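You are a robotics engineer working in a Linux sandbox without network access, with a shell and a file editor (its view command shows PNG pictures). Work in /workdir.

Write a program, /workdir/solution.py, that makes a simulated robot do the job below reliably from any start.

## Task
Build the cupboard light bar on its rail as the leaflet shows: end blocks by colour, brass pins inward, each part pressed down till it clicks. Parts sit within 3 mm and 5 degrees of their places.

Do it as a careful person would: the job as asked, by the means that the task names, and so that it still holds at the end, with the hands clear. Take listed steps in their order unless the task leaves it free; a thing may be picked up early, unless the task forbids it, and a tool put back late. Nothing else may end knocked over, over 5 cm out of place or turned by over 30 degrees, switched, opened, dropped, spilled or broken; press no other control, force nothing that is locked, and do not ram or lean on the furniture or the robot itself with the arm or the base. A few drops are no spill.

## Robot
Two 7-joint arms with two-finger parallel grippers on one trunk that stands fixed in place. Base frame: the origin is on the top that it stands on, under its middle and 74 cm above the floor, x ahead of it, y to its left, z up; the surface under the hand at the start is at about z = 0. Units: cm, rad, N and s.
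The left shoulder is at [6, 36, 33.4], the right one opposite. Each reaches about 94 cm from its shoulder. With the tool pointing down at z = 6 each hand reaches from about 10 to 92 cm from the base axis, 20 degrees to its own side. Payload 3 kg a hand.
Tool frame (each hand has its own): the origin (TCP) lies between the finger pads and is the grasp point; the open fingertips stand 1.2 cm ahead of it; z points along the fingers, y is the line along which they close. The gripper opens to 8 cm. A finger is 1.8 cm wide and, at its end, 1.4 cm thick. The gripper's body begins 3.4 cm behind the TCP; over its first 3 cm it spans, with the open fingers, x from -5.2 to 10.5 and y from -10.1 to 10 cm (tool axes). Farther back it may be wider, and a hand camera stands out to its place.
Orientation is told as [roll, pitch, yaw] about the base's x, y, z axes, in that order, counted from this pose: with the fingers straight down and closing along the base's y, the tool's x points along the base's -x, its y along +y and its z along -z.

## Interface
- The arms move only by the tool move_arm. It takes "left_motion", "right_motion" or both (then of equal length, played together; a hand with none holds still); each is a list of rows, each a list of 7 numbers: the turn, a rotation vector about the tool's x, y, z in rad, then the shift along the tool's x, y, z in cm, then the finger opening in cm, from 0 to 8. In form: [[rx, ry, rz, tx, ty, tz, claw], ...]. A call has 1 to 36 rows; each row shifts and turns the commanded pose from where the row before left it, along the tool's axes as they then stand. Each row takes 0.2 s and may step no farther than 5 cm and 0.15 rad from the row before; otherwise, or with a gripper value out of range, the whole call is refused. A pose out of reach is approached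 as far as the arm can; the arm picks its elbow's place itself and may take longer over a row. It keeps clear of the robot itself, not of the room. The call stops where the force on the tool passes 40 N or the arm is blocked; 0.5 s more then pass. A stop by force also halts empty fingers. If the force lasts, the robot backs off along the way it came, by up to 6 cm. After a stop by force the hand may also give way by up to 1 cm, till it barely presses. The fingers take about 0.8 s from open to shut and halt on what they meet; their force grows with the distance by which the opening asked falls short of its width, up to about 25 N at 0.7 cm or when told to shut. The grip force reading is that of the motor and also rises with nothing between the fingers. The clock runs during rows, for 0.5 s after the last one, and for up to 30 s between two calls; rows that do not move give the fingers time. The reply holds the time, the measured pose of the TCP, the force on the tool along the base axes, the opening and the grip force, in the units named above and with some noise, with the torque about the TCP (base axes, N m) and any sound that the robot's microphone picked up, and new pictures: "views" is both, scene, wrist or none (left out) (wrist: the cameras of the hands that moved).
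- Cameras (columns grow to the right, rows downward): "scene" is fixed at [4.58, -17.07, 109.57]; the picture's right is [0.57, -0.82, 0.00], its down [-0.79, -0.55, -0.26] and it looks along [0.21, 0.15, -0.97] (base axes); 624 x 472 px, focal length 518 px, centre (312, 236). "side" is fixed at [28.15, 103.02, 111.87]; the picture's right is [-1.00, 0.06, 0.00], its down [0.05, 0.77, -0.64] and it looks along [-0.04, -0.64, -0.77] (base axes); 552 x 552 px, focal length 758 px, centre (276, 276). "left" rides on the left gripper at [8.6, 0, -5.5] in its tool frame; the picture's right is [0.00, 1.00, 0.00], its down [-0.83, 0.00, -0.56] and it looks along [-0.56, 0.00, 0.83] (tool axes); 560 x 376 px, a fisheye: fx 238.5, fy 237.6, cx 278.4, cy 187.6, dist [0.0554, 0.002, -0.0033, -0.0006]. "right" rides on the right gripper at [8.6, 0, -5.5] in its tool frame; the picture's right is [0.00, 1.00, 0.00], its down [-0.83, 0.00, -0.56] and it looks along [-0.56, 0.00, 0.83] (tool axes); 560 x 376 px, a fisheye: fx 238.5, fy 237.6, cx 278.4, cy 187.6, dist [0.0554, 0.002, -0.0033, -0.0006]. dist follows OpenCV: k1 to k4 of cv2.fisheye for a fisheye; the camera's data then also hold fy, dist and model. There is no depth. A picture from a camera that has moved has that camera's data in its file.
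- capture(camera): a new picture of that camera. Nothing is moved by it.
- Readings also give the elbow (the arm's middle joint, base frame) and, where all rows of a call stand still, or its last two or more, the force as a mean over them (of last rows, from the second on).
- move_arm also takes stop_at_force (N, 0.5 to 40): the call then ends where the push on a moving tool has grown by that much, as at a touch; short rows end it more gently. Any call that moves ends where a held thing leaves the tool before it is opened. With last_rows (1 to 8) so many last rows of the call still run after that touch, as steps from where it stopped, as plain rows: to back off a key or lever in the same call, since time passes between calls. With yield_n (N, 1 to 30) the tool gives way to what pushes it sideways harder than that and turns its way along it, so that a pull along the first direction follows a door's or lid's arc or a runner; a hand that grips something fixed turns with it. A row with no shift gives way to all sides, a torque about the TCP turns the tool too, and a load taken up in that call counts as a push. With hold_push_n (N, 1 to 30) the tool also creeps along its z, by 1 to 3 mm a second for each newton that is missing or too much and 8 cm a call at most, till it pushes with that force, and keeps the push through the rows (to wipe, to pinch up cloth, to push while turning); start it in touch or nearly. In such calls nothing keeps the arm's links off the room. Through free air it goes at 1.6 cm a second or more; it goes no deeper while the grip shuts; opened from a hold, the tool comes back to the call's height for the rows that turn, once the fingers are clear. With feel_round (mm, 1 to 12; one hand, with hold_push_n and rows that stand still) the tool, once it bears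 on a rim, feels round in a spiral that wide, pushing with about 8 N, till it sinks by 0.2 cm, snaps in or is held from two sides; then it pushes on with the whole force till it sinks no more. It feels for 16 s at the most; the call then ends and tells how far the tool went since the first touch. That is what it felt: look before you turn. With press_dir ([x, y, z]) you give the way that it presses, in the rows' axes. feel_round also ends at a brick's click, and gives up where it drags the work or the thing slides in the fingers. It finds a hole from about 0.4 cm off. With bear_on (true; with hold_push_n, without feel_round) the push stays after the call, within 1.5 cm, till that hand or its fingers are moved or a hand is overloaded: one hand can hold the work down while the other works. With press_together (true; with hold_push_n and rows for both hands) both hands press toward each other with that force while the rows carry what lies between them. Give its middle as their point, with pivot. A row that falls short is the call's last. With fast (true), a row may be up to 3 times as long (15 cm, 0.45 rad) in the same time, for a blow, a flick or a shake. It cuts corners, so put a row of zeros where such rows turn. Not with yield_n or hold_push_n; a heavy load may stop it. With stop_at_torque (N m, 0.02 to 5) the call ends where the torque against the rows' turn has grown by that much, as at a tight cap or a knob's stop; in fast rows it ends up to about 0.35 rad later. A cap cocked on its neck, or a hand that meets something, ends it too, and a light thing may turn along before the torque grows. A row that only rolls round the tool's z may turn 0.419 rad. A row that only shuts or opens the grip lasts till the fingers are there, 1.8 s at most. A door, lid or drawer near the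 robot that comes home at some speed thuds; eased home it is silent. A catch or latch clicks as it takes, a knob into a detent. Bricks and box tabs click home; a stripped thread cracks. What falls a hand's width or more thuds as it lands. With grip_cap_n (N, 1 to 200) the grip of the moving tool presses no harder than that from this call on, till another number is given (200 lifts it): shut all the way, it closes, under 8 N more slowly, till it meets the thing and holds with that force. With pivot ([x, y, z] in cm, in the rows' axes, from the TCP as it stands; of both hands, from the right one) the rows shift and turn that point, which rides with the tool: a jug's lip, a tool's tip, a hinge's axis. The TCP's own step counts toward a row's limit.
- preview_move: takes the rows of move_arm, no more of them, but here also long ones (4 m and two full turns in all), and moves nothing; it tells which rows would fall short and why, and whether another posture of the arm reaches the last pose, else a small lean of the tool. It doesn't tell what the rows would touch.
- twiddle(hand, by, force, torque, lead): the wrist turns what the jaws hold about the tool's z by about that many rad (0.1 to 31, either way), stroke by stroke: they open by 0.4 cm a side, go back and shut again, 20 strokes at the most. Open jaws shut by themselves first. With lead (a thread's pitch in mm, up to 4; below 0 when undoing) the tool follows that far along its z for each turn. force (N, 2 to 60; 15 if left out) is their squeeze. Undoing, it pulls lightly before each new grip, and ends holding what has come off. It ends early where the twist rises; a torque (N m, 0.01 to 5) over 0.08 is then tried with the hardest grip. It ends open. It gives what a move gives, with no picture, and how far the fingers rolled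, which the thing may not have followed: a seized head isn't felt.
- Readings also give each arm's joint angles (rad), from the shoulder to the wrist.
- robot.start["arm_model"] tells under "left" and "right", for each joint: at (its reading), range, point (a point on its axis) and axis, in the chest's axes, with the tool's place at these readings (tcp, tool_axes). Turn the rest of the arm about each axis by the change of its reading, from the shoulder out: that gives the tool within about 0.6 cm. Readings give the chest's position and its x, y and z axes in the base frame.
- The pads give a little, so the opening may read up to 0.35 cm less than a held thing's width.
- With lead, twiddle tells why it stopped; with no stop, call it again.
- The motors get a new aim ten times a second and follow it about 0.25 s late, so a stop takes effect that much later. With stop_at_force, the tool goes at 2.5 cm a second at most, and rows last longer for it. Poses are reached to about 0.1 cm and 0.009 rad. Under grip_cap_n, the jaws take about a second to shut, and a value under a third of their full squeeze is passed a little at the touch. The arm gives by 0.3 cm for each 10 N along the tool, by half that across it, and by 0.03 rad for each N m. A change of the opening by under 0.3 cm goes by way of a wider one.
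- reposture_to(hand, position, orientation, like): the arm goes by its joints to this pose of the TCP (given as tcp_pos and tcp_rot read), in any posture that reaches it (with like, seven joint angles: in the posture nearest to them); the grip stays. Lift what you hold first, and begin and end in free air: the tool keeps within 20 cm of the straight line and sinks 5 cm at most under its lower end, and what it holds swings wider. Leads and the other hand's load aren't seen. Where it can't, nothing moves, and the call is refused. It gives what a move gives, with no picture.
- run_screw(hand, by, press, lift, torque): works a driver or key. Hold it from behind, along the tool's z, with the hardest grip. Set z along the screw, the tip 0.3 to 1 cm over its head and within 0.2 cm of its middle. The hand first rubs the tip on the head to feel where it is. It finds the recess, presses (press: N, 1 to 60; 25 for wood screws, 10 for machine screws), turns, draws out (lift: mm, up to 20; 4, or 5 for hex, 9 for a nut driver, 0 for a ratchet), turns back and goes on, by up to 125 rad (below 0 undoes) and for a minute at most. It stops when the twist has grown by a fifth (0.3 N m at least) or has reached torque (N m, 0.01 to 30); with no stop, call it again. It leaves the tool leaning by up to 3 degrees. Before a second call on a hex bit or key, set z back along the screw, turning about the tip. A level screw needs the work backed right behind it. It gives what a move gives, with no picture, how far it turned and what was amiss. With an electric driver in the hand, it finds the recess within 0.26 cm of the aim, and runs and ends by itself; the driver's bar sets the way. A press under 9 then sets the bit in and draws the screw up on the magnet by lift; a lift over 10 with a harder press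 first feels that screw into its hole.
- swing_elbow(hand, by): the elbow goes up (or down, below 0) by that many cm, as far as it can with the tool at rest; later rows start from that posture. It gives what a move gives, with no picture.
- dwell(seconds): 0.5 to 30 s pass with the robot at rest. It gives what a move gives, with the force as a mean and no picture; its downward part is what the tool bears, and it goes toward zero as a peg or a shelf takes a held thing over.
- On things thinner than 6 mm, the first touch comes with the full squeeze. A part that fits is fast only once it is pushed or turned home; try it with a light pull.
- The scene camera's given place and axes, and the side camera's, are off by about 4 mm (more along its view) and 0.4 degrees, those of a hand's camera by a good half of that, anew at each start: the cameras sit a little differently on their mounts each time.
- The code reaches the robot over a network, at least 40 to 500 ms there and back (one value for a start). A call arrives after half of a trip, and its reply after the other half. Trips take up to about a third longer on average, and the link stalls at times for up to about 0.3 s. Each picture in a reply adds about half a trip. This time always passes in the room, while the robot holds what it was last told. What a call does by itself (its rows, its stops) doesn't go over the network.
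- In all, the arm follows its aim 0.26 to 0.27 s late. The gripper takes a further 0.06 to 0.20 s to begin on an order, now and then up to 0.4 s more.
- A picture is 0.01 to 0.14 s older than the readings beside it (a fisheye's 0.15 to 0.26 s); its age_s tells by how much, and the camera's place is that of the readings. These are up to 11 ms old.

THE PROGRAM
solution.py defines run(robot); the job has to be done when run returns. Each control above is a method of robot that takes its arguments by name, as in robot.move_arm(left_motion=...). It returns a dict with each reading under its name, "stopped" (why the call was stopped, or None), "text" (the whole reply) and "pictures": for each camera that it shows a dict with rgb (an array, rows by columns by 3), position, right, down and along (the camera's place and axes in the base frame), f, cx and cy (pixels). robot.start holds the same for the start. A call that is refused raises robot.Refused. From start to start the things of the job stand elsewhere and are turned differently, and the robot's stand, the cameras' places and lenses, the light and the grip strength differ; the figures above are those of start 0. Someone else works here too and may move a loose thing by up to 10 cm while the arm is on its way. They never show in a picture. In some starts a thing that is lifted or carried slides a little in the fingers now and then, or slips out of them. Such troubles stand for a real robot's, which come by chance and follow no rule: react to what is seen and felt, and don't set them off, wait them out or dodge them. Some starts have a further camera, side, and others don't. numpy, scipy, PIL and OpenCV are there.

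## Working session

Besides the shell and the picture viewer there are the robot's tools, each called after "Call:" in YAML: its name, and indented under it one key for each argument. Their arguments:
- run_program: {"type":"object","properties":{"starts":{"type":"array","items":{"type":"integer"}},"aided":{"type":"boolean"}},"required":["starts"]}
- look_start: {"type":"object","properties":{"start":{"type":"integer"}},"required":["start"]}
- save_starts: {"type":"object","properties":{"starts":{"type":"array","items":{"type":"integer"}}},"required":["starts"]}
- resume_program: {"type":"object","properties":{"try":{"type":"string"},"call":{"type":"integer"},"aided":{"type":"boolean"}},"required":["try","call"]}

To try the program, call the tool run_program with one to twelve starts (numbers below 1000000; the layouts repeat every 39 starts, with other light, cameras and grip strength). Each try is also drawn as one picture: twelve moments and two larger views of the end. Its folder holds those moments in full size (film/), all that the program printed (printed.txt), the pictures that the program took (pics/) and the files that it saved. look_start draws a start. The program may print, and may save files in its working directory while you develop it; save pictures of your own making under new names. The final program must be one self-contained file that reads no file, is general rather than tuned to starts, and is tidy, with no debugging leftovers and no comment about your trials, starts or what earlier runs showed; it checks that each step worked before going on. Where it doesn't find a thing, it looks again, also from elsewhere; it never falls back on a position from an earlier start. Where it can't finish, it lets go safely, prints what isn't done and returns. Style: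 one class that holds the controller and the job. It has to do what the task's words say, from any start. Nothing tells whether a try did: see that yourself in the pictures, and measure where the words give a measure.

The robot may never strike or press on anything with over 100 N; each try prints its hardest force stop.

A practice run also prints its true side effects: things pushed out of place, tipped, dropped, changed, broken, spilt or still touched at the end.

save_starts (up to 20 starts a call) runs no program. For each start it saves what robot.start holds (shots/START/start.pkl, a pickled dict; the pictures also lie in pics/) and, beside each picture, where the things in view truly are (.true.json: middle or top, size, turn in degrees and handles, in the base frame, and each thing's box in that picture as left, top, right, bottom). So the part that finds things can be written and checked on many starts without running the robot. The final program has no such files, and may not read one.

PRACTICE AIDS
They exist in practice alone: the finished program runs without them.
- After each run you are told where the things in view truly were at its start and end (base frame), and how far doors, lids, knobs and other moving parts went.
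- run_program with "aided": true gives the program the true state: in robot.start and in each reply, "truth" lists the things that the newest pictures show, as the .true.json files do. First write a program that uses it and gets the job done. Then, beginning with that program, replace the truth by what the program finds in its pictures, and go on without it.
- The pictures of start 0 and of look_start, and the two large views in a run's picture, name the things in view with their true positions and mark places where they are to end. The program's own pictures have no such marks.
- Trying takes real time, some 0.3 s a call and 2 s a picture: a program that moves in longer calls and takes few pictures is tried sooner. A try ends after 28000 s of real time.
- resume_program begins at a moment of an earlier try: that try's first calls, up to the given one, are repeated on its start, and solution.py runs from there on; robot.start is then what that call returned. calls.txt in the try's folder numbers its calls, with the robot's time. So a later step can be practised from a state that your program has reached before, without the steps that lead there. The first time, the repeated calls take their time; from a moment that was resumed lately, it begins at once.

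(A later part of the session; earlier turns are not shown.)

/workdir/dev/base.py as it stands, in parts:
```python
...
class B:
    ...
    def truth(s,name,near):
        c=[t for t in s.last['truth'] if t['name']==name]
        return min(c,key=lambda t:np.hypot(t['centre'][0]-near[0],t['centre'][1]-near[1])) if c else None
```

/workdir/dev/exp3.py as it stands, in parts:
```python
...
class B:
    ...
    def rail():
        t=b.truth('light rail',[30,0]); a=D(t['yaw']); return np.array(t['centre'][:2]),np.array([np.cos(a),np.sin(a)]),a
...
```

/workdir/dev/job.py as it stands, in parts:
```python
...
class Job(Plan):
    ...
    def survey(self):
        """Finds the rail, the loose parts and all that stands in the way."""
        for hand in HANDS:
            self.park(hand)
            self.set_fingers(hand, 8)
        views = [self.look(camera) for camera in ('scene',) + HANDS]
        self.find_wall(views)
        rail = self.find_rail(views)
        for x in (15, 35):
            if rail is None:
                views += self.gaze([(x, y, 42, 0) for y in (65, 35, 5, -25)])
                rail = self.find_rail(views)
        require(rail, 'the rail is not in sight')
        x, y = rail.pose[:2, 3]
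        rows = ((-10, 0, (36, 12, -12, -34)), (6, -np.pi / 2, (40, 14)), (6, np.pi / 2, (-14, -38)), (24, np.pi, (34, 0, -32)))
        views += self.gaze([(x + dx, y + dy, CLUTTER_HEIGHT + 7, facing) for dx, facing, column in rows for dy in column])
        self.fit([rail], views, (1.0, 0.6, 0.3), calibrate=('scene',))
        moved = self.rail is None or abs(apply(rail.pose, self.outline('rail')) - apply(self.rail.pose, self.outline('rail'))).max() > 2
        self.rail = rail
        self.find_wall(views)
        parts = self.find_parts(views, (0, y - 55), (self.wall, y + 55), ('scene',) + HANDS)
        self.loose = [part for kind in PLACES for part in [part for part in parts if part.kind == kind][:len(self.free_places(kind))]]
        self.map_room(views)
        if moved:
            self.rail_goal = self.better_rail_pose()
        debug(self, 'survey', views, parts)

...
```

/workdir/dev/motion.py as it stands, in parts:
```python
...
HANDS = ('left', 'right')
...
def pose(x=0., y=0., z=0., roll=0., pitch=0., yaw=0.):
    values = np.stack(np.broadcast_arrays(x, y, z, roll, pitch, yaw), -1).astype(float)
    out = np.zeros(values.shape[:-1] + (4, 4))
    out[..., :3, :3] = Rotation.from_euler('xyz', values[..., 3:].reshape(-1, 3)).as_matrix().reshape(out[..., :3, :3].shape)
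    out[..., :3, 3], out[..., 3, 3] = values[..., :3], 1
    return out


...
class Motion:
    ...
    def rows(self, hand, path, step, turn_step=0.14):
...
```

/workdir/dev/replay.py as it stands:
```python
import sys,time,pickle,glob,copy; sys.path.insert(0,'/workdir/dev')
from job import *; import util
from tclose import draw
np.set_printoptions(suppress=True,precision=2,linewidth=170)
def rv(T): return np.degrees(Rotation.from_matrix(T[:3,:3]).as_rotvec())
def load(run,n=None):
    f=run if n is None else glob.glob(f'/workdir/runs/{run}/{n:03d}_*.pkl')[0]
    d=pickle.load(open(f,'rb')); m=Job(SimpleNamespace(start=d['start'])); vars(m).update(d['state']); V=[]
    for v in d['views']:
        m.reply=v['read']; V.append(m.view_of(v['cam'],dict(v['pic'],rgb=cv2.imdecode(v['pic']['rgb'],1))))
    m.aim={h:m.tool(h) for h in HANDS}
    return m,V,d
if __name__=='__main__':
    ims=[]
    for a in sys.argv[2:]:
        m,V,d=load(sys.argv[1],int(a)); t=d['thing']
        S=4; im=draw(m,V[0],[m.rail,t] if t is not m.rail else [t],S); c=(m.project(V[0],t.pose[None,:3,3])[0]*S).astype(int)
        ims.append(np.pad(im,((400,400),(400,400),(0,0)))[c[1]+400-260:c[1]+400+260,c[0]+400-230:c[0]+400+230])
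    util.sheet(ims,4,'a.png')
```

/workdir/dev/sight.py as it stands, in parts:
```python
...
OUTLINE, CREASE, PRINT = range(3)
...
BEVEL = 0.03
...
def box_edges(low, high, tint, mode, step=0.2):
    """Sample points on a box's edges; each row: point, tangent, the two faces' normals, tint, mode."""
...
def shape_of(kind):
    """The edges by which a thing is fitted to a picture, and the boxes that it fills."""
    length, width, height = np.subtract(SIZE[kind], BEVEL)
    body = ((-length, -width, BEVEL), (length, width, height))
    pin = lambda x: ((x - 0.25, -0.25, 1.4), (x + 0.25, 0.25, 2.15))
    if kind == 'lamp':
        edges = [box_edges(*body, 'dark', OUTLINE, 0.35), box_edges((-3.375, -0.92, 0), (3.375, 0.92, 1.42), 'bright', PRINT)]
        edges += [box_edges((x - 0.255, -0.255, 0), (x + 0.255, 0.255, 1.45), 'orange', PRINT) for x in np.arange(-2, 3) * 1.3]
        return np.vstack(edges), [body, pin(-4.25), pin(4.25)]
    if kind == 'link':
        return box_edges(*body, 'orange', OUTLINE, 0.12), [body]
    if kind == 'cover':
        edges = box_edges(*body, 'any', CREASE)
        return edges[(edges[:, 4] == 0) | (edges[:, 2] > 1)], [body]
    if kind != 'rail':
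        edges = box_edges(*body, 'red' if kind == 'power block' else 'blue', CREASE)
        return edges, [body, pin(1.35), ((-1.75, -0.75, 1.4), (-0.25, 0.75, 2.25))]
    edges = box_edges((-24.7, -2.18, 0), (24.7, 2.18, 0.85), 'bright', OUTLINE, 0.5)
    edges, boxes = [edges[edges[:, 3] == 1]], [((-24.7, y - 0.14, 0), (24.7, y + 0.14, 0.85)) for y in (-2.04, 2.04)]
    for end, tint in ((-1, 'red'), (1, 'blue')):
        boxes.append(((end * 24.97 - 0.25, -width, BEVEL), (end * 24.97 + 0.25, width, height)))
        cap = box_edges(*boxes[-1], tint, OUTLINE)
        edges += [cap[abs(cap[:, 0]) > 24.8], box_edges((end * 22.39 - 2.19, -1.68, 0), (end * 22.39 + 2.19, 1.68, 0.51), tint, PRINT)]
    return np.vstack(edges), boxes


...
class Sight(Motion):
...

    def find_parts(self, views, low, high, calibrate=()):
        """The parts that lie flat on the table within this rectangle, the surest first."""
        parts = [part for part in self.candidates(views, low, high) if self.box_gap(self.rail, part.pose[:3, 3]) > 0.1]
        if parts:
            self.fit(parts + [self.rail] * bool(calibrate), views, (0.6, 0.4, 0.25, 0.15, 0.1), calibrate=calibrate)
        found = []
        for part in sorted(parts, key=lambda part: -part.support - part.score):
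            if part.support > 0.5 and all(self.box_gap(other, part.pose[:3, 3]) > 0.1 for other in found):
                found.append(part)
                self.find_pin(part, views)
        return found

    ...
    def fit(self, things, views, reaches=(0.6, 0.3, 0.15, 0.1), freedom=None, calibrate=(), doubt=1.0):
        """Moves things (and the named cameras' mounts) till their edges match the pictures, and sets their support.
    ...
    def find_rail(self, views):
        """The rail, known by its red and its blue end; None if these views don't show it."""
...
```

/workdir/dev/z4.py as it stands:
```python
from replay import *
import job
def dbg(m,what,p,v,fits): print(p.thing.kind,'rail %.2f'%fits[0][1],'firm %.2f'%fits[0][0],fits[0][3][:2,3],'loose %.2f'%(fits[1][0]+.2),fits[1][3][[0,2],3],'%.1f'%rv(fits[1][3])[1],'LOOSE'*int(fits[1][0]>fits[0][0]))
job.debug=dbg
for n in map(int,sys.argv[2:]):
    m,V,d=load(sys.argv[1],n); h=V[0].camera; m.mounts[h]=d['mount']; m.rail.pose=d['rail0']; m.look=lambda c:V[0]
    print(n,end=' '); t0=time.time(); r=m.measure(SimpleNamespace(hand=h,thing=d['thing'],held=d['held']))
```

View /workdir/dev/a.png

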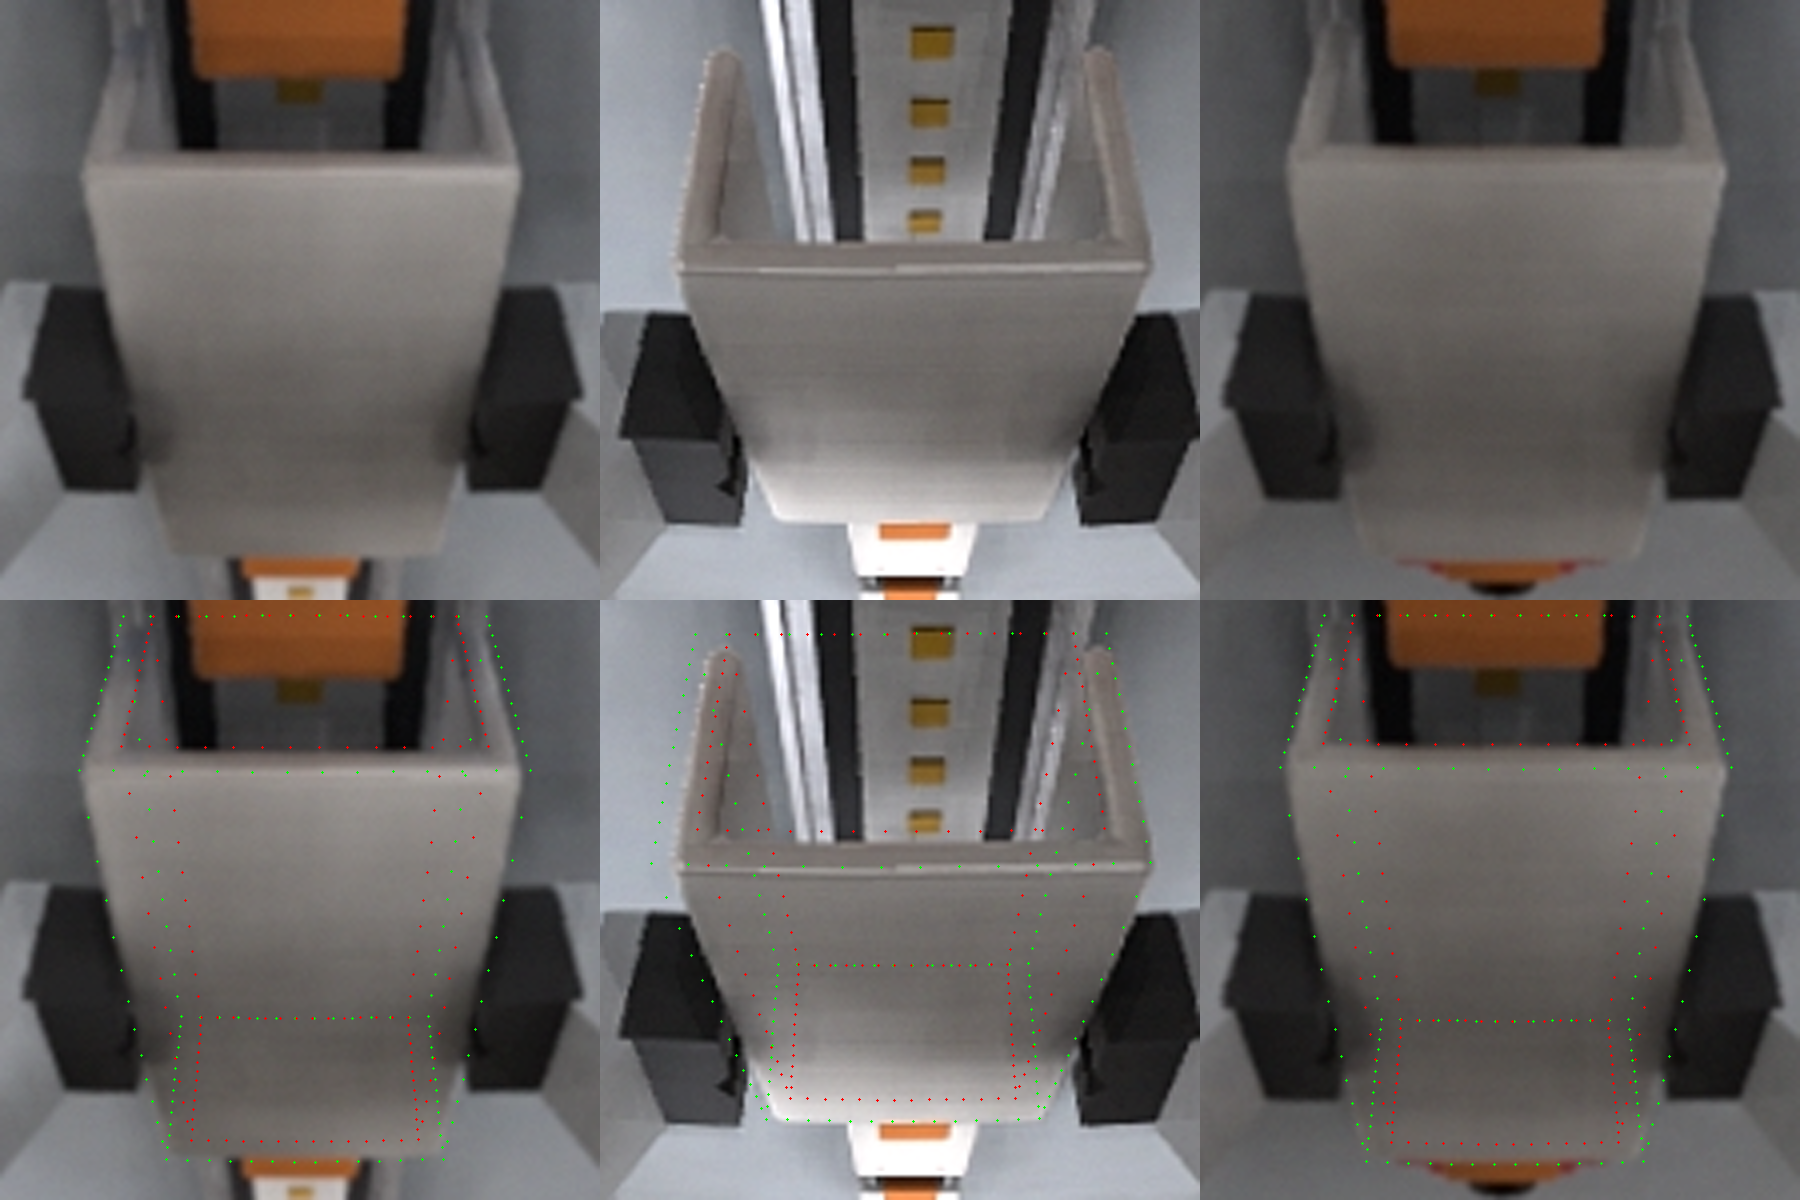

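```bash
cd /workdir/dev; python - <<'E'
s=open('sight.py').read()
s=s.replace('''        edges = box_edges(*body, 'any', CREASE)
        return edges[(edges[:, 4] == 0) | (edges[:, 2] > 1)], [body]
''','''        roof = ((-length, -1.5, 2 + BEVEL), (length, 1.5, height))
        walls = [((-length, y, BEVEL), (length, y + 0.3 - 2 * BEVEL, 2)) for y in (-width, 1.5 + BEVEL)]
        edges = [box_edges(*box, 'any', CREASE) for box in (body, roof, *walls)]
        return np.vstack([rows[rows[:, 3 + axis] == 1] for rows, axis in zip(edges, (0, 1, 2, 2))]), [body]
''')
s=s.replace("def find_parts(self, views, low, high, calibrate=()):","def find_parts(self, views, low, high, doubt):")
s=s.replace("self.fit(parts + [self.rail] * bool(calibrate), views, (0.6, 0.4, 0.25, 0.15, 0.1), calibrate=calibrate)","self.fit(parts + [self.rail], views, (0.6, 0.4, 0.25, 0.15, 0.1), calibrate=('scene',) + HANDS, doubt=doubt)")
open('sight.py','w').write(s)
s=open('job.py').read()
s=s.replace('''        self.fit([rail], views, (1.0, 0.6, 0.3), calibrate=('scene',))
''','''        doubt = 1 if self.rail is None else 0.1
        self.fit([rail], views, (1.0, 0.6, 0.3), calibrate=('scene',), doubt=doubt)
''').replace("(self.wall, y + 55), ('scene',) + HANDS)","(self.wall, y + 55), doubt)")
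open('job.py','w').write(s)
E
export OMP_NUM_THREADS=1; python z4.py 011_start21 72 73 75 76 78 79 82 83 84 85 88 89; cat > z5.py <<'E'
from replay import *
for n in map(int,sys.argv[2:]):
    m,V,d=load(sys.argv[1],n); t=d['thing']; t.pose=d['before']; m.fit([t],V); print(n,t.kind,'%.2f'%t.support,(np.linalg.inv(d['before'])@t.pose)[:2,3])
E
python z5.py 011_start21 71 74 77 80 81 87 27 30 32 42 52 55
cat > z6.py <<'E'
from replay import *
KIND={'light rail':'rail','lamp module':'lamp','power block':'power block','sensor block':'sensor block','link piece':'link','opal cover':'cover'}
for run in sys.argv[1:]:
    m,V,d=load(run,1); n=int(run.split('start')[1])%39; m.mounts={k:np.eye(4) for k in m.mounts}; m.loose=[]
    r=m.find_rail(V[:3]); print(run,'rail',r and r.support); m.fit([m.rail],V,(1,.6,.3),calibrate=('scene',)); y=m.rail.pose[1,3]
    P=m.find_parts(V,(0,y-55),(m.wall,y+55),1); T=util.truth(n)
    for p in P:
        e=min((p.pose[:2,3]-t['centre'][:2] for t in T if KIND[t['name']]==p.kind),key=np.linalg.norm)
        print('  %12s %.2f %.2f'%(p.kind,p.score,p.support),e,p.pose[:2,3] if np.linalg.norm(e)>.3 else '')
    print({k:(M[:3,3],rv(M)) for k,M in m.mounts.items()})
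E
python z6.py 011_start4
```

```text
72 cover rail 0.70 firm 0.85 [-0.03 -0.02] loose 0.86 [-0.03 -0.01] 0.0 
73 cover rail 0.68 firm 0.66 [ 0.03 -0.02] loose 0.73 [-0.03  0.09] -0.1 
75 cover rail 0.91 firm 0.69 [ 0.03 -0.01] loose 0.70 [ 0.11 -0.1 ] -0.2 
76 cover rail 0.91 firm 0.72 [-0.    0.01] loose 0.72 [ 0.01 -0.02] -0.1 
78 cover rail 0.93 firm 0.76 [-0.09 -0.02] loose 0.80 [-0.06 -0.04] 0.2 
79 cover rail 0.73 firm 0.82 [-0.16  0.  ] loose 0.81 [-0.14 -0.02] 0.1 
82 cover rail 0.84 firm 0.84 [ 0.13 -0.02] loose 0.86 [-0.75 -0.37] 2.3 
83 cover rail 0.77 firm 0.71 [-0.03 -0.04] loose 0.80 [-0.27 -0.16] 1.2 
84 cover rail 0.80 firm 0.42 [ 0.03 -0.06] loose 0.80 [-0.55 -0.27] -2.7 LOOSE
85 cover rail 0.82 firm 0.52 [-0.17 -0.04] loose 0.45 [-0.06 -0.08] 3.8 
88 cover rail 0.90 firm 0.69 [-0.04 -0.  ] loose 0.73 [ 0.01 -0.14] -0.0 
89 cover rail 0.87 firm 0.72 [-0.04 -0.  ] loose 0.71 [-0.02 -0.03] -0.1 
71 cover 0.82 [-0.    0.06]
74 cover 0.82 [0.   0.05]
77 cover 0.84 [-0.02  0.04]
80 cover 0.87 [ 0.02 -0.03]
81 cover 0.94 [-0.03  0.03]
87 cover 0.88 [0.1  0.03]
27 link 1.00 [ 0.04 -0.05]
30 link 1.00 [-0.02  0.03]
32 link 1.00 [ 0.03 -0.02]
42 link 1.00 [0.03 0.  ]
52 link 1.00 [-0.07 -0.02]
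55 link 1.00 [-0.01  0.02]
011_start4 rail 0.6417112299465241
         cover 1.14 0.88 [ 0.05 -0.06] 
         cover 1.13 0.88 [ 0.01 -0.05] 
          link 1.05 0.84 [ 0.06 -0.01] 
          lamp 0.90 0.98 [ 0.04 -0.  ] 
         cover 1.04 0.84 [ 0.02 -0.09] 
          lamp 0.92 0.96 [ 0.07 -0.08] 
          lamp 0.90 0.97 [ 0.06 -0.03] 
   power block 1.03 0.84 [-0.01 -0.14] 
          lamp 0.87 0.99 [ 0.03 -0.07] 
  sensor block 1.12 0.73 [ 0.06 -0.1 ] 
          link 0.95 0.87 [ 0.  -0.1] 
         cover 0.99 0.82 [-0.04 -0.04] 
          link 0.89 0.92 [-0.   -0.01] 
          link 0.92 0.84 [-0.01 -0.04] 
{'scene': (array([0.01, 0.08, 0.44]), array([-0.13,  0.02, -0.26])), 'left': (array([ 0.09,  0.24, -0.35]), array([-0.48,  0.1 , -0.04])), 'right': (array([ 0.03, -0.05, -0.07]), array([-0.12,  0.11, -0.28]))}
```

```bash
cd /workdir/dev; python build.py
```

```text
1216 lines
```

Call:
run_program:
  starts: [1,2,3,5,7,8,9,10,11,12,13,14]

```text
start 1: the program ran to its end; ended at 691 s after 372 calls; force stops 0; side effects: none; picture: runs/014_start1/film.png
truly, at the start (base frame, cm): light rail middle [29.1, 1.0, 0.6], turned -90.0 degrees; lamp module middle [36.9, 25.2, 1.1], turned -87.0 degrees; lamp module middle [17.3, 14.0, 1.1], turned 79.0 degrees; lamp module middle [35.6, 3.3, 1.1], turned -102.0 degrees; lamp module middle [36.6, -12.3, 1.1], turned -84.0 degrees; power block middle [41.3, 37.7, 1.1], turned 39.0 degrees; sensor block middle [46.1, -21.1, 1.1], turned 99.0 degrees; link piece middle [31.8, 30.4, 0.7], turned 3.0 degrees; link piece middle [34.6, 36.4, 0.7], turned -2.0 degrees; link piece middle [58.7, -24.1, 0.7], turned -122.0 degrees; link piece middle [39.4, -24.2, 0.7], turned 142.0 degrees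; link piece middle [20.7, 34.3, 0.7], turned -2.0 degrees; opal cover middle [40.7, 14.8, 1.2], turned 167.0 degrees; opal cover middle [19.4, 28.3, 1.2], turned 149.0 degrees; opal cover middle [44.2, 3.6, 1.2], turned 91.0 degrees; opal cover middle [42.7, -6.3, 1.2], turned -105.0 degrees
truly, at the end (base frame, cm): light rail middle [29.1, 1.5, 0.6], turned -90.0 degrees; lamp module middle [29.1, -13.5, 1.6], turned -90.0 degrees; lamp module middle [29.0, 16.5, 1.6], turned 90.0 degrees; lamp module middle [29.1, -3.5, 1.6], turned -90.0 degrees; lamp module middle [29.1, 6.5, 1.6], turned -90.0 degrees; power block middle [29.0, 23.6, 1.6], turned -90.0 degrees; sensor block middle [29.1, -20.6, 1.6], turned -90.0 degrees; link piece middle [29.0, 11.5, 2.6], turned 90.0 degrees; link piece middle [29.0, 21.5, 2.6], turned -90.0 degrees; link piece middle [29.1, -8.5, 2.6], turned -90.0 degrees; link piece middle [29.1, -18.5, 2.6], turned 90.0 degrees; link piece middle [20.7, 34.3, 0.7], turned -2.0 degrees; opal cover middle [40.7, 14.8, 1.2], turned 167.0 degrees; opal cover middle [19.4, 28.3, 1.2], turned 149.0 degrees; opal cover middle [44.2, 3.6, 1.2], turned 91.0 degrees; opal cover middle [42.7, -6.3, 1.2], turned -105.0 degrees
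Setback: there is no way to take the link.
Setback: there is no way to take the link.
Setback: there is no way to take the link.
Not mounted: link, cover, cover, cover, cover

start 2: the program ran to its end; ended at 1144 s after 512 calls; force stops 0; side effects: none; picture: runs/014_start2/film.png
truly, at the start (base frame, cm): light rail middle [29.9, 6.3, 0.6], turned -90.0 degrees; lamp module middle [58.1, 35.9, 1.1], turned 149.0 degrees; lamp module middle [21.2, 4.4, 1.1], turned -85.0 degrees; lamp module middle [38.4, 1.6, 1.1], turned -87.0 degrees; lamp module middle [39.5, -12.8, 1.1], turned -66.0 degrees; power block middle [40.3, 32.0, 1.1], turned -99.0 degrees; sensor block middle [40.8, -24.5, 1.1], turned 64.0 degrees; link piece middle [33.2, 36.1, 0.7], turned -148.0 degrees; link piece middle [35.6, 17.4, 0.7], turned 129.0 degrees; link piece middle [45.4, -12.4, 0.7], turned -93.0 degrees; link piece middle [45.9, -17.6, 0.7], turned -82.0 degrees; link piece middle [36.6, 23.6, 0.7], turned 83.0 degrees; opal cover middle [42.0, 23.1, 1.2], turned -88.0 degrees; opal cover middle [45.8, 9.2, 1.2], turned -118.0 degrees; opal cover middle [43.5, 0.0, 1.2], turned -90.0 degrees; opal cover middle [10.5, 5.7, 1.2], turned -165.0 degrees
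truly, at the end (base frame, cm): light rail middle [30.0, 6.1, 0.6], turned -88.0 degrees; lamp module middle [29.8, 11.0, 1.6], turned -88.0 degrees; lamp module middle [30.2, 1.0, 1.6], turned -88.0 degrees; lamp module middle [29.5, 21.0, 1.6], turned -88.0 degrees; lamp module middle [30.5, -8.9, 1.6], turned -88.0 degrees; power block middle [29.2, 28.1, 1.6], turned -88.0 degrees; sensor block middle [30.8, -16.0, 1.6], turned -88.0 degrees; link piece middle [30.7, -13.9, 2.6], turned -88.0 degrees; link piece middle [29.6, 16.0, 2.6], turned 92.0 degrees; link piece middle [30.4, -3.9, 2.6], turned -88.0 degrees; link piece middle [30.0, 6.0, 2.6], turned -88.0 degrees; link piece middle [29.3, 26.0, 2.6], turned 92.0 degrees; opal cover middle [30.2, 1.1, 1.7], turned -88.0 degrees; opal cover middle [29.5, 21.0, 1.7], turned -88.0 degrees; opal cover middle [30.5, -8.9, 1.7], turned -87.0 degrees; opal cover middle [29.8, 11.1, 1.7], turned -88.0 degrees
The cover did not click in; it is put back and taken anew.
The cover did not click in; it is put back and taken anew.
The cover did not click in; it is put back and taken anew.
The light bar is built.

start 3: the program ran to its end; ended at 931 s after 463 calls; force stops 0; side effects: none; picture: runs/014_start3/film.png
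truly, at the start (base frame, cm): light rail middle [28.2, 6.3, 0.6], turned -91.0 degrees; lamp module middle [56.2, 38.3, 1.1], turned -103.0 degrees; lamp module middle [19.5, 19.8, 1.1], turned 116.0 degrees; lamp module middle [35.7, 0.4, 1.1], turned -97.0 degrees; lamp module middle [42.7, -7.9, 1.1], turned -64.0 degrees; power block middle [45.1, 26.7, 1.1], turned 90.0 degrees; sensor block middle [38.1, -19.4, 1.1], turned -87.0 degrees; link piece middle [39.0, 32.0, 0.7], turned -39.0 degrees; link piece middle [39.7, 38.7, 0.7], turned 156.0 degrees; link piece middle [38.4, -25.1, 0.7], turned -93.0 degrees; link piece middle [44.5, -20.8, 0.7], turned 87.0 degrees; link piece middle [40.5, 26.7, 0.7], turned -102.0 degrees; opal cover middle [35.7, 19.6, 1.2], turned -68.0 degrees; opal cover middle [17.9, -1.9, 1.2], turned 124.0 degrees; opal cover middle [46.2, 16.4, 1.2], turned -85.0 degrees; opal cover middle [45.7, 1.7, 1.2], turned -169.0 degrees
truly, at the end (base frame, cm): light rail middle [28.2, 6.0, 0.6], turned -92.0 degrees; lamp module middle [28.8, 20.9, 1.6], turned -92.0 degrees; lamp module middle [28.0, 1.0, 1.6], turned 88.0 degrees; lamp module middle [27.5, -9.0, 1.6], turned -92.0 degrees; lamp module middle [28.4, 11.0, 1.6], turned -92.0 degrees; power block middle [29.1, 28.0, 1.6], turned -92.0 degrees; sensor block middle [27.2, -16.1, 1.6], turned -92.0 degrees; link piece middle [29.0, 25.9, 2.6], turned -92.0 degrees; link piece middle [28.6, 16.0, 2.6], turned 88.0 degrees; link piece middle [27.8, -4.0, 2.6], turned -92.0 degrees; link piece middle [27.3, -14.0, 2.6], turned 88.0 degrees; link piece middle [28.2, 5.9, 2.6], turned -92.0 degrees; opal cover middle [28.8, 20.9, 1.7], turned -92.0 degrees; opal cover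 middle [27.5, -9.0, 1.7], turned 88.0 degrees; opal cover middle [28.4, 11.0, 1.7], turned -92.0 degrees; opal cover middle [28.0, 1.0, 1.7], turned -92.0 degrees
Setback: the fingers met something.
The light bar is built.

start 5: the program ran to its end; ended at 845 s after 421 calls; force stops 0; side effects: none; picture: runs/014_start5/film.png
truly, at the start (base frame, cm): light rail middle [28.5, 5.5, 0.6], turned -90.0 degrees; lamp module middle [39.2, 22.0, 1.1], turned 16.0 degrees; lamp module middle [36.2, 7.3, 1.1], turned -87.0 degrees; lamp module middle [16.7, 4.4, 1.1], turned -170.0 degrees; lamp module middle [34.6, -11.4, 1.1], turned -82.0 degrees; power block middle [41.9, 34.8, 1.1], turned -55.0 degrees; sensor block middle [19.0, -21.8, 1.1], turned 125.0 degrees; link piece middle [36.0, 40.4, 0.7], turned 61.0 degrees; link piece middle [11.3, 25.1, 0.7], turned -157.0 degrees; link piece middle [56.1, -24.6, 0.7], turned -142.0 degrees; link piece middle [37.6, -22.2, 0.7], turned -64.0 degrees; link piece middle [17.2, 12.1, 0.7], turned 152.0 degrees; opal cover middle [56.0, 33.1, 1.2], turned -2.0 degrees; opal cover middle [43.4, 10.5, 1.2], turned -112.0 degrees; opal cover middle [45.6, -0.4, 1.2], turned -97.0 degrees; opal cover middle [44.0, -9.4, 1.2], turned 11.0 degrees
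truly, at the end (base frame, cm): light rail middle [28.5, 5.2, 0.6], turned -90.0 degrees; lamp module middle [28.5, 20.2, 1.6], turned 90.0 degrees; lamp module middle [28.5, 0.2, 1.6], turned -90.0 degrees; lamp module middle [28.5, 10.2, 1.6], turned 90.0 degrees; lamp module middle [28.5, -9.8, 1.6], turned -90.0 degrees; power block middle [28.5, 27.3, 1.6], turned -90.0 degrees; sensor block middle [28.5, -16.9, 1.6], turned -90.0 degrees; link piece middle [28.5, 15.2, 2.6], turned 90.0 degrees; link piece middle [11.3, 25.1, 0.7], turned -157.0 degrees; link piece middle [28.5, -4.8, 2.6], turned 90.0 degrees; link piece middle [28.5, -14.8, 2.6], turned -90.0 degrees; link piece middle [28.5, 5.2, 2.6], turned 90.0 degrees; opal cover middle [56.0, 33.1, 1.2], turned -2.0 degrees; opal cover middle [43.4, 10.5, 1.2], turned -112.0 degrees; opal cover middle [45.6, -0.4, 1.2], turned -97.0 degrees; opal cover middle [44.0, -9.4, 1.2], turned 11.0 degrees
Setback: the link lies another way round.
Setback: the arm did not get through.
Setback: the arm did not get through.
Setback: the arm did not get through.
Not mounted: link, cover, cover, cover, cover

start 7: the program ran to its end; ended at 1159 s after 559 calls; force stops 0; side effects: none; picture: runs/014_start7/film.png
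truly, at the start (base frame, cm): light rail middle [28.5, 5.5, 0.6], turned -90.0 degrees; lamp module middle [43.7, 38.5, 1.1], turned 86.0 degrees; lamp module middle [9.7, 19.5, 1.1], turned -154.0 degrees; lamp module middle [22.4, 0.6, 1.1], turned 86.0 degrees; lamp module middle [35.2, -2.9, 1.1], turned -103.0 degrees; power block middle [36.2, 33.0, 1.1], turned -1.0 degrees; sensor block middle [31.5, -25.6, 1.1], turned -79.0 degrees; link piece middle [37.2, 43.9, 0.7], turned 103.0 degrees; link piece middle [45.3, 12.2, 0.7], turned 164.0 degrees; link piece middle [41.6, -23.2, 0.7], turned -123.0 degrees; link piece middle [46.2, -16.6, 0.7], turned -140.0 degrees; link piece middle [32.0, 41.8, 0.7], turned -104.0 degrees; opal cover middle [27.3, 35.4, 1.2], turned 14.0 degrees; opal cover middle [43.4, 0.8, 1.2], turned -87.0 degrees; opal cover middle [38.6, 13.9, 1.2], turned -70.0 degrees; opal cover middle [37.4, -13.5, 1.2], turned -28.0 degrees
truly, at the end (base frame, cm): light rail middle [28.4, 5.7, 0.6], turned -89.0 degrees; lamp module middle [28.4, 0.7, 1.6], turned 90.0 degrees; lamp module middle [28.2, 20.7, 1.6], turned 91.0 degrees; lamp module middle [28.3, 10.7, 1.6], turned -90.0 degrees; lamp module middle [28.5, -9.3, 1.6], turned -89.0 degrees; power block middle [28.1, 27.8, 1.6], turned -89.0 degrees; sensor block middle [28.6, -16.4, 1.6], turned -89.0 degrees; link piece middle [28.2, 25.7, 2.6], turned 91.0 degrees; link piece middle [28.4, 5.8, 2.6], turned 91.0 degrees; link piece middle [28.6, -14.3, 2.6], turned -89.0 degrees; link piece middle [28.5, -4.3, 2.6], turned -90.0 degrees; link piece middle [28.3, 15.8, 2.6], turned -89.0 degrees; opal cover middle [28.2, 20.7, 1.7], turned 90.0 degrees; opal cover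 middle [28.3, 10.7, 1.7], turned -90.0 degrees; opal cover middle [28.5, -9.3, 1.7], turned -89.0 degrees; opal cover middle [28.4, 0.7, 1.7], turned -90.0 degrees
Setback: the lamp is not where it was.
The cover did not click in; it is put back and taken anew.
The light bar is built.

start 8: the program ran to its end; ended at 485 s after 249 calls; force stops 0; side effects: none; picture: runs/014_start8/film.png
truly, at the start (base frame, cm): light rail middle [28.5, 5.5, 0.6], turned -90.0 degrees; lamp module middle [8.6, 20.6, 1.1], turned 41.0 degrees; lamp module middle [42.7, 13.9, 1.1], turned 169.0 degrees; lamp module middle [37.8, 2.9, 1.1], turned -110.0 degrees; lamp module middle [19.8, 1.9, 1.1], turned -75.0 degrees; power block middle [43.3, 28.9, 1.1], turned -99.0 degrees; sensor block middle [35.7, -23.9, 1.1], turned 40.0 degrees; link piece middle [48.4, 6.3, 0.7], turned 72.0 degrees; link piece middle [21.4, 33.0, 0.7], turned -180.0 degrees; link piece middle [16.2, -8.8, 0.7], turned 56.0 degrees; link piece middle [40.4, -15.5, 0.7], turned 69.0 degrees; link piece middle [18.3, 10.3, 0.7], turned 19.0 degrees; opal cover middle [55.5, 40.1, 1.2], turned 150.0 degrees; opal cover middle [41.5, 37.1, 1.2], turned -125.0 degrees; opal cover middle [51.3, -21.0, 1.2], turned 162.0 degrees; opal cover middle [46.5, -7.7, 1.2], turned -111.0 degrees
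truly, at the end (base frame, cm): light rail middle [28.5, 5.3, 0.6], turned -90.0 degrees; lamp module middle [8.6, 20.6, 1.1], turned 41.0 degrees; lamp module middle [28.5, 10.3, 1.6], turned -90.0 degrees; lamp module middle [28.5, -9.7, 1.6], turned -90.0 degrees; lamp module middle [28.5, 0.3, 1.6], turned -90.0 degrees; power block middle [43.3, 28.9, 1.1], turned -99.0 degrees; sensor block middle [35.7, -23.9, 1.1], turned 40.0 degrees; link piece middle [48.4, 6.3, 0.7], turned 72.0 degrees; link piece middle [21.4, 33.0, 0.7], turned -180.0 degrees; link piece middle [16.2, -8.8, 0.7], turned 56.0 degrees; link piece middle [40.4, -15.5, 0.7], turned 69.0 degrees; link piece middle [18.3, 10.3, 0.7], turned 19.0 degrees; opal cover middle [55.5, 40.1, 1.2], turned 150.0 degrees; opal cover middle [41.5, 37.1, 1.2], turned -125.0 degrees; opal cover middle [51.3, -21.0, 1.2], turned 162.0 degrees; opal cover middle [46.5, -7.7, 1.2], turned -111.0 degrees
Setback: the lamp is not in the hand.
Setback: the arm did not get through.
Setback: the arm did not get through.
Setback: the arm did not get through.
Not mounted: lamp, power block, sensor block, link, link, link, link, link, cover, cover, cover, cover

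start 9: the program ran to its end; ended at 1105 s after 606 calls; force stops 0; side effects: none; picture: runs/014_start9/film.png
truly, at the start (base frame, cm): light rail middle [29.1, 45.5, 0.6], turned -88.0 degrees; lamp module middle [17.1, 51.3, 1.1], turned 94.0 degrees; lamp module middle [36.2, 57.2, 1.1], turned -94.0 degrees; lamp module middle [37.2, 38.4, 1.1], turned 81.0 degrees; lamp module middle [38.3, 25.2, 1.1], turned 54.0 degrees; power block middle [41.7, 66.2, 1.1], turned -27.0 degrees; sensor block middle [44.5, 16.2, 1.1], turned -65.0 degrees; link piece middle [29.6, 74.1, 0.7], turned -4.0 degrees; link piece middle [14.9, 73.6, 0.7], turned -67.0 degrees; link piece middle [46.7, 34.5, 0.7], turned -12.0 degrees; link piece middle [30.3, 14.4, 0.7], turned 73.0 degrees; link piece middle [50.9, 78.1, 0.7], turned 13.0 degrees; opal cover middle [14.6, 65.4, 1.2], turned -31.0 degrees; opal cover middle [42.7, 72.2, 1.2], turned 7.0 degrees; opal cover middle [42.9, 49.2, 1.2], turned 117.0 degrees; opal cover middle [56.0, 14.9, 1.2], turned -130.0 degrees
truly, at the end (base frame, cm): light rail middle [28.7, 45.2, 0.6], turned -86.0 degrees; lamp module middle [28.3, 50.2, 1.6], turned -86.0 degrees; lamp module middle [27.7, 60.2, 1.6], turned -86.0 degrees; lamp module middle [29.0, 40.2, 1.6], turned 94.0 degrees; lamp module middle [29.7, 30.2, 1.6], turned 94.0 degrees; power block middle [27.2, 67.2, 1.6], turned -86.0 degrees; sensor block middle [30.2, 23.1, 1.6], turned -86.0 degrees; link piece middle [28.7, 45.2, 2.6], turned -86.0 degrees; link piece middle [27.3, 65.1, 2.6], turned -86.0 degrees; link piece middle [28.0, 55.2, 2.6], turned -86.0 degrees; link piece middle [29.4, 35.2, 2.6], turned 94.0 degrees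; link piece middle [30.0, 25.2, 2.6], turned 94.0 degrees; opal cover middle [29.0, 40.2, 1.7], turned 94.0 degrees; opal cover middle [27.6, 60.2, 1.7], turned 94.0 degrees; opal cover middle [28.3, 50.2, 1.7], turned -87.0 degrees; opal cover middle [29.7, 30.2, 1.7], turned -86.0 degrees
Setback: the lamp is not in the hand.
Setback: the link is not in the hand.
Setback: the link is not where it was.
The light bar is built.

start 10: the program ran to its end; ended at 487 s after 243 calls; force stops 0; side effects: none; picture: runs/014_start10/film.png
truly, at the start (base frame, cm): light rail middle [28.8, 19.4, 0.6], turned -88.0 degrees; lamp module middle [17.2, 44.6, 1.1], turned -40.0 degrees; lamp module middle [39.8, 28.7, 1.1], turned -25.0 degrees; lamp module middle [45.2, 14.7, 1.1], turned -140.0 degrees; lamp module middle [37.9, 3.8, 1.1], turned 97.0 degrees; power block middle [38.7, 35.9, 1.1], turned -174.0 degrees; sensor block middle [39.4, -14.3, 1.1], turned -70.0 degrees; link piece middle [44.7, 35.2, 0.7], turned -75.0 degrees; link piece middle [11.8, 24.3, 0.7], turned -118.0 degrees; link piece middle [40.4, -6.5, 0.7], turned -57.0 degrees; link piece middle [12.0, 10.8, 0.7], turned -10.0 degrees; link piece middle [18.1, 19.6, 0.7], turned -151.0 degrees; opal cover middle [55.5, 38.8, 1.2], turned 96.0 degrees; opal cover middle [46.1, 43.0, 1.2], turned -15.0 degrees; opal cover middle [13.7, -2.6, 1.2], turned 17.0 degrees; opal cover middle [46.5, 0.5, 1.2], turned -66.0 degrees
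truly, at the end (base frame, cm): light rail middle [28.7, 19.3, 0.6], turned -88.0 degrees; lamp module middle [17.2, 44.6, 1.1], turned -40.0 degrees; lamp module middle [28.9, 14.3, 1.6], turned -88.0 degrees; lamp module middle [29.3, 4.3, 1.6], turned -88.0 degrees; lamp module middle [28.6, 24.3, 1.6], turned -88.0 degrees; power block middle [38.7, 35.9, 1.1], turned -174.0 degrees; sensor block middle [39.4, -14.3, 1.1], turned -70.0 degrees; link piece middle [44.7, 35.2, 0.7], turned -75.0 degrees; link piece middle [11.8, 24.3, 0.7], turned -118.0 degrees; link piece middle [40.4, -6.5, 0.7], turned -57.0 degrees; link piece middle [12.0, 10.8, 0.7], turned -10.0 degrees; link piece middle [18.1, 19.6, 0.7], turned -151.0 degrees; opal cover middle [55.5, 38.8, 1.2], turned 96.0 degrees; opal cover middle [46.1, 43.0, 1.2], turned -15.0 degrees; opal cover middle [13.7, -2.6, 1.2], turned 17.0 degrees; opal cover middle [46.5, 0.5, 1.2], turned -66.0 degrees
Setback: the lamp is not in the hand.
Setback: there is no way to take the lamp.
Setback: there is no way to take the lamp.
Setback: there is no way to take the lamp.
Not mounted: lamp, power block, sensor block, link, link, link, link, link, cover, cover, cover, cover

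start 11: the program ran to its end; ended at 986 s after 516 calls; force stops 0; side effects: none; picture: runs/014_start11/film.png
truly, at the start (base frame, cm): light rail middle [30.2, 7.9, 0.6], turned -92.0 degrees; lamp module middle [38.9, 28.1, 1.1], turned -72.0 degrees; lamp module middle [36.6, 11.2, 1.1], turned -93.0 degrees; lamp module middle [36.5, -1.0, 1.1], turned -90.0 degrees; lamp module middle [17.5, 6.9, 1.1], turned -33.0 degrees; power block middle [36.4, 39.5, 1.1], turned 161.0 degrees; sensor block middle [42.9, -23.3, 1.1], turned 167.0 degrees; link piece middle [44.4, 6.5, 0.7], turned 169.0 degrees; link piece middle [51.3, 43.8, 0.7], turned -11.0 degrees; link piece middle [50.9, -22.7, 0.7], turned 136.0 degrees; link piece middle [40.8, -7.8, 0.7], turned 131.0 degrees; link piece middle [16.6, 17.4, 0.7], turned -133.0 degrees; opal cover middle [55.3, 33.4, 1.2], turned -52.0 degrees; opal cover middle [44.8, 17.9, 1.2], turned 177.0 degrees; opal cover middle [46.9, -0.3, 1.2], turned -103.0 degrees; opal cover middle [42.7, -15.6, 1.2], turned -22.0 degrees
truly, at the end (base frame, cm): light rail middle [30.2, 7.9, 0.6], turned -92.0 degrees; lamp module middle [30.4, 12.9, 1.6], turned -92.0 degrees; lamp module middle [30.7, 22.9, 1.6], turned -92.0 degrees; lamp module middle [29.7, -7.1, 1.6], turned -92.0 degrees; lamp module middle [30.1, 2.9, 1.6], turned -92.0 degrees; power block middle [31.0, 30.0, 1.6], turned -92.0 degrees; sensor block middle [29.4, -14.2, 1.6], turned -92.0 degrees; link piece middle [30.2, 7.9, 2.6], turned 89.0 degrees; link piece middle [30.9, 27.9, 2.6], turned 88.0 degrees; link piece middle [29.5, -12.1, 2.6], turned -92.0 degrees; link piece middle [29.9, -2.0, 2.6], turned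 88.0 degrees; link piece middle [30.6, 17.9, 2.6], turned -92.0 degrees; opal cover middle [29.7, -7.1, 1.7], turned -92.0 degrees; opal cover middle [30.4, 12.9, 1.7], turned -92.0 degrees; opal cover middle [30.7, 22.9, 1.7], turned -92.0 degrees; opal cover middle [30.0, 2.9, 1.7], turned -92.0 degrees
Setback: the lamp is not where it was.
Setback: the link lies another way round.
The light bar is built.

start 12: the program ran to its end; ended at 475 s after 244 calls; force stops 0; side effects: none; picture: runs/014_start12/film.png
truly, at the start (base frame, cm): light rail middle [27.6, 11.8, 0.6], turned 89.0 degrees; lamp module middle [46.4, 34.2, 1.1], turned -71.0 degrees; lamp module middle [35.4, 13.8, 1.1], turned 110.0 degrees; lamp module middle [40.2, -1.6, 1.1], turned 19.0 degrees; lamp module middle [11.5, 2.9, 1.1], turned 84.0 degrees; power block middle [37.9, 38.3, 1.1], turned -30.0 degrees; sensor block middle [34.5, -10.0, 1.1], turned -88.0 degrees; link piece middle [34.7, 24.8, 0.7], turned -178.0 degrees; link piece middle [35.2, 31.1, 0.7], turned -96.0 degrees; link piece middle [42.9, -12.2, 0.7], turned -68.0 degrees; link piece middle [17.0, 6.9, 0.7], turned 63.0 degrees; link piece middle [40.3, 28.7, 0.7], turned -9.0 degrees; opal cover middle [42.2, 20.2, 1.2], turned -96.0 degrees; opal cover middle [43.4, 8.4, 1.2], turned -98.0 degrees; opal cover middle [15.1, 14.1, 1.2], turned 167.0 degrees; opal cover middle [34.2, -21.3, 1.2], turned 83.0 degrees
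truly, at the end (base frame, cm): light rail middle [27.5, 11.7, 0.6], turned 89.0 degrees; lamp module middle [43.5, 30.6, 1.4], turned -84.0 degrees; lamp module middle [27.5, 6.7, 1.6], turned 89.0 degrees; lamp module middle [27.3, -3.3, 1.6], turned 89.0 degrees; lamp module middle [27.6, 16.7, 1.6], turned 89.0 degrees; power block middle [37.9, 38.3, 1.1], turned -30.0 degrees; sensor block middle [34.5, -10.0, 1.1], turned -88.0 degrees; link piece middle [34.7, 24.8, 0.7], turned -178.0 degrees; link piece middle [35.2, 31.1, 0.7], turned -96.0 degrees; link piece middle [42.9, -12.2, 0.7], turned -68.0 degrees; link piece middle [17.0, 6.9, 0.7], turned 63.0 degrees; link piece middle [39.7, 28.5, 0.7], turned -6.0 degrees; opal cover middle [42.2, 20.2, 1.2], turned -96.0 degrees; opal cover middle [43.4, 8.4, 1.2], turned -98.0 degrees; opal cover middle [15.1, 14.1, 1.2], turned 167.0 degrees; opal cover middle [34.2, -21.3, 1.2], turned 83.0 degrees
Setback: the lamp is not in the hand.
Setback: no lamp is in sight.
Setback: no lamp is in sight.
Setback: no lamp is in sight.
Not mounted: lamp, power block, sensor block, link, link, link, link, link, cover, cover, cover, cover

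start 13: the program ran to its end; ended at 751 s after 434 calls; force stops 0; side effects: none; picture: runs/014_start13/film.png
truly, at the start (base frame, cm): light rail middle [29.9, 9.3, 0.6], turned -91.0 degrees; lamp module middle [46.9, 20.6, 1.1], turned 90.0 degrees; lamp module middle [38.5, 15.3, 1.1], turned 108.0 degrees; lamp module middle [36.9, 1.3, 1.1], turned -90.0 degrees; lamp module middle [36.2, -14.6, 1.1], turned -88.0 degrees; power block middle [38.7, 37.4, 1.1], turned 108.0 degrees; sensor block middle [28.9, -21.7, 1.1], turned -114.0 degrees; link piece middle [9.4, 20.1, 0.7], turned -12.0 degrees; link piece middle [37.2, 30.5, 0.7], turned 74.0 degrees; link piece middle [42.4, -18.6, 0.7], turned 77.0 degrees; link piece middle [42.3, -26.1, 0.7], turned 76.0 degrees; link piece middle [22.2, 8.5, 0.7], turned 101.0 degrees; opal cover middle [19.9, 26.2, 1.2], turned 87.0 degrees; opal cover middle [9.6, 7.7, 1.2], turned 7.0 degrees; opal cover middle [43.3, -1.3, 1.2], turned -86.0 degrees; opal cover middle [43.5, -11.0, 1.2], turned -64.0 degrees
truly, at the end (base frame, cm): light rail middle [29.9, 8.9, 0.6], turned -91.0 degrees; lamp module middle [30.0, 23.9, 1.6], turned 89.0 degrees; lamp module middle [29.8, 3.9, 1.6], turned 89.0 degrees; lamp module middle [29.7, -6.1, 1.6], turned -91.0 degrees; lamp module middle [29.9, 13.9, 1.6], turned -91.0 degrees; power block middle [30.1, 31.0, 1.6], turned -91.0 degrees; sensor block middle [29.6, -13.2, 1.6], turned -91.0 degrees; link piece middle [30.0, 18.9, 2.6], turned -91.0 degrees; link piece middle [30.1, 28.9, 2.6], turned 89.0 degrees; link piece middle [29.8, -1.1, 2.6], turned 89.0 degrees; link piece middle [29.6, -11.1, 2.6], turned 89.0 degrees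; link piece middle [29.9, 8.9, 2.6], turned 90.0 degrees; opal cover middle [30.0, 23.9, 1.7], turned 89.0 degrees; opal cover middle [29.9, 13.9, 1.7], turned -91.0 degrees; opal cover middle [29.8, 3.9, 1.7], turned -91.0 degrees; opal cover middle [29.7, -6.1, 1.7], turned -91.0 degrees
Setback: the cover is not where it was.
The light bar is built.

start 14: the program ran to its end; ended at 422 s after 223 calls; force stops 0; side effects: none; picture: runs/014_start14/film.png
truly, at the start (base frame, cm): light rail middle [29.3, 18.5, 0.6], turned -89.0 degrees; lamp module middle [18.0, 35.1, 1.1], turned 70.0 degrees; lamp module middle [38.9, 22.8, 1.1], turned -89.0 degrees; lamp module middle [17.6, 17.9, 1.1], turned -60.0 degrees; lamp module middle [36.5, 2.3, 1.1], turned -88.0 degrees; power block middle [36.8, 44.4, 1.1], turned -120.0 degrees; sensor block middle [40.4, -8.9, 1.1], turned 17.0 degrees; link piece middle [20.9, 47.5, 0.7], turned 3.0 degrees; link piece middle [51.5, 41.5, 0.7], turned -6.0 degrees; link piece middle [18.2, 9.2, 0.7], turned -81.0 degrees; link piece middle [16.6, -12.0, 0.7], turned -149.0 degrees; link piece middle [48.5, 46.1, 0.7], turned -120.0 degrees; opal cover middle [38.3, 32.8, 1.2], turned 168.0 degrees; opal cover middle [42.3, 44.7, 1.2], turned 90.0 degrees; opal cover middle [41.3, 11.0, 1.2], turned 179.0 degrees; opal cover middle [44.8, 1.8, 1.2], turned -117.0 degrees
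truly, at the end (base frame, cm): light rail middle [29.3, 18.4, 0.6], turned -89.0 degrees; lamp module middle [18.0, 35.1, 1.1], turned 70.0 degrees; lamp module middle [29.4, 13.4, 1.6], turned -90.0 degrees; lamp module middle [29.5, 3.4, 1.6], turned -90.0 degrees; lamp module middle [36.6, 2.1, 1.4], turned -89.0 degrees; power block middle [36.8, 44.4, 1.1], turned -120.0 degrees; sensor block middle [40.4, -8.9, 1.1], turned 17.0 degrees; link piece middle [20.9, 47.5, 0.7], turned 3.0 degrees; link piece middle [51.5, 41.5, 0.7], turned -6.0 degrees; link piece middle [18.2, 9.2, 0.7], turned -81.0 degrees; link piece middle [16.6, -12.0, 0.7], turned -149.0 degrees; link piece middle [48.5, 46.1, 0.7], turned -120.0 degrees; opal cover middle [38.3, 32.8, 1.2], turned 168.0 degrees; opal cover middle [42.3, 44.7, 1.2], turned 90.0 degrees; opal cover middle [41.3, 11.0, 1.2], turned 179.0 degrees; opal cover middle [44.8, 1.8, 1.2], turned -117.0 degrees
Setback: the lamp is not in the hand.
Setback: there is no way to take the lamp.
Setback: there is no way to take the lamp.
Setback: there is no way to take the lamp.
Not mounted: lamp, lamp, power block, sensor block, link, link, link, link, link, cover, cover, cover, cover
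```

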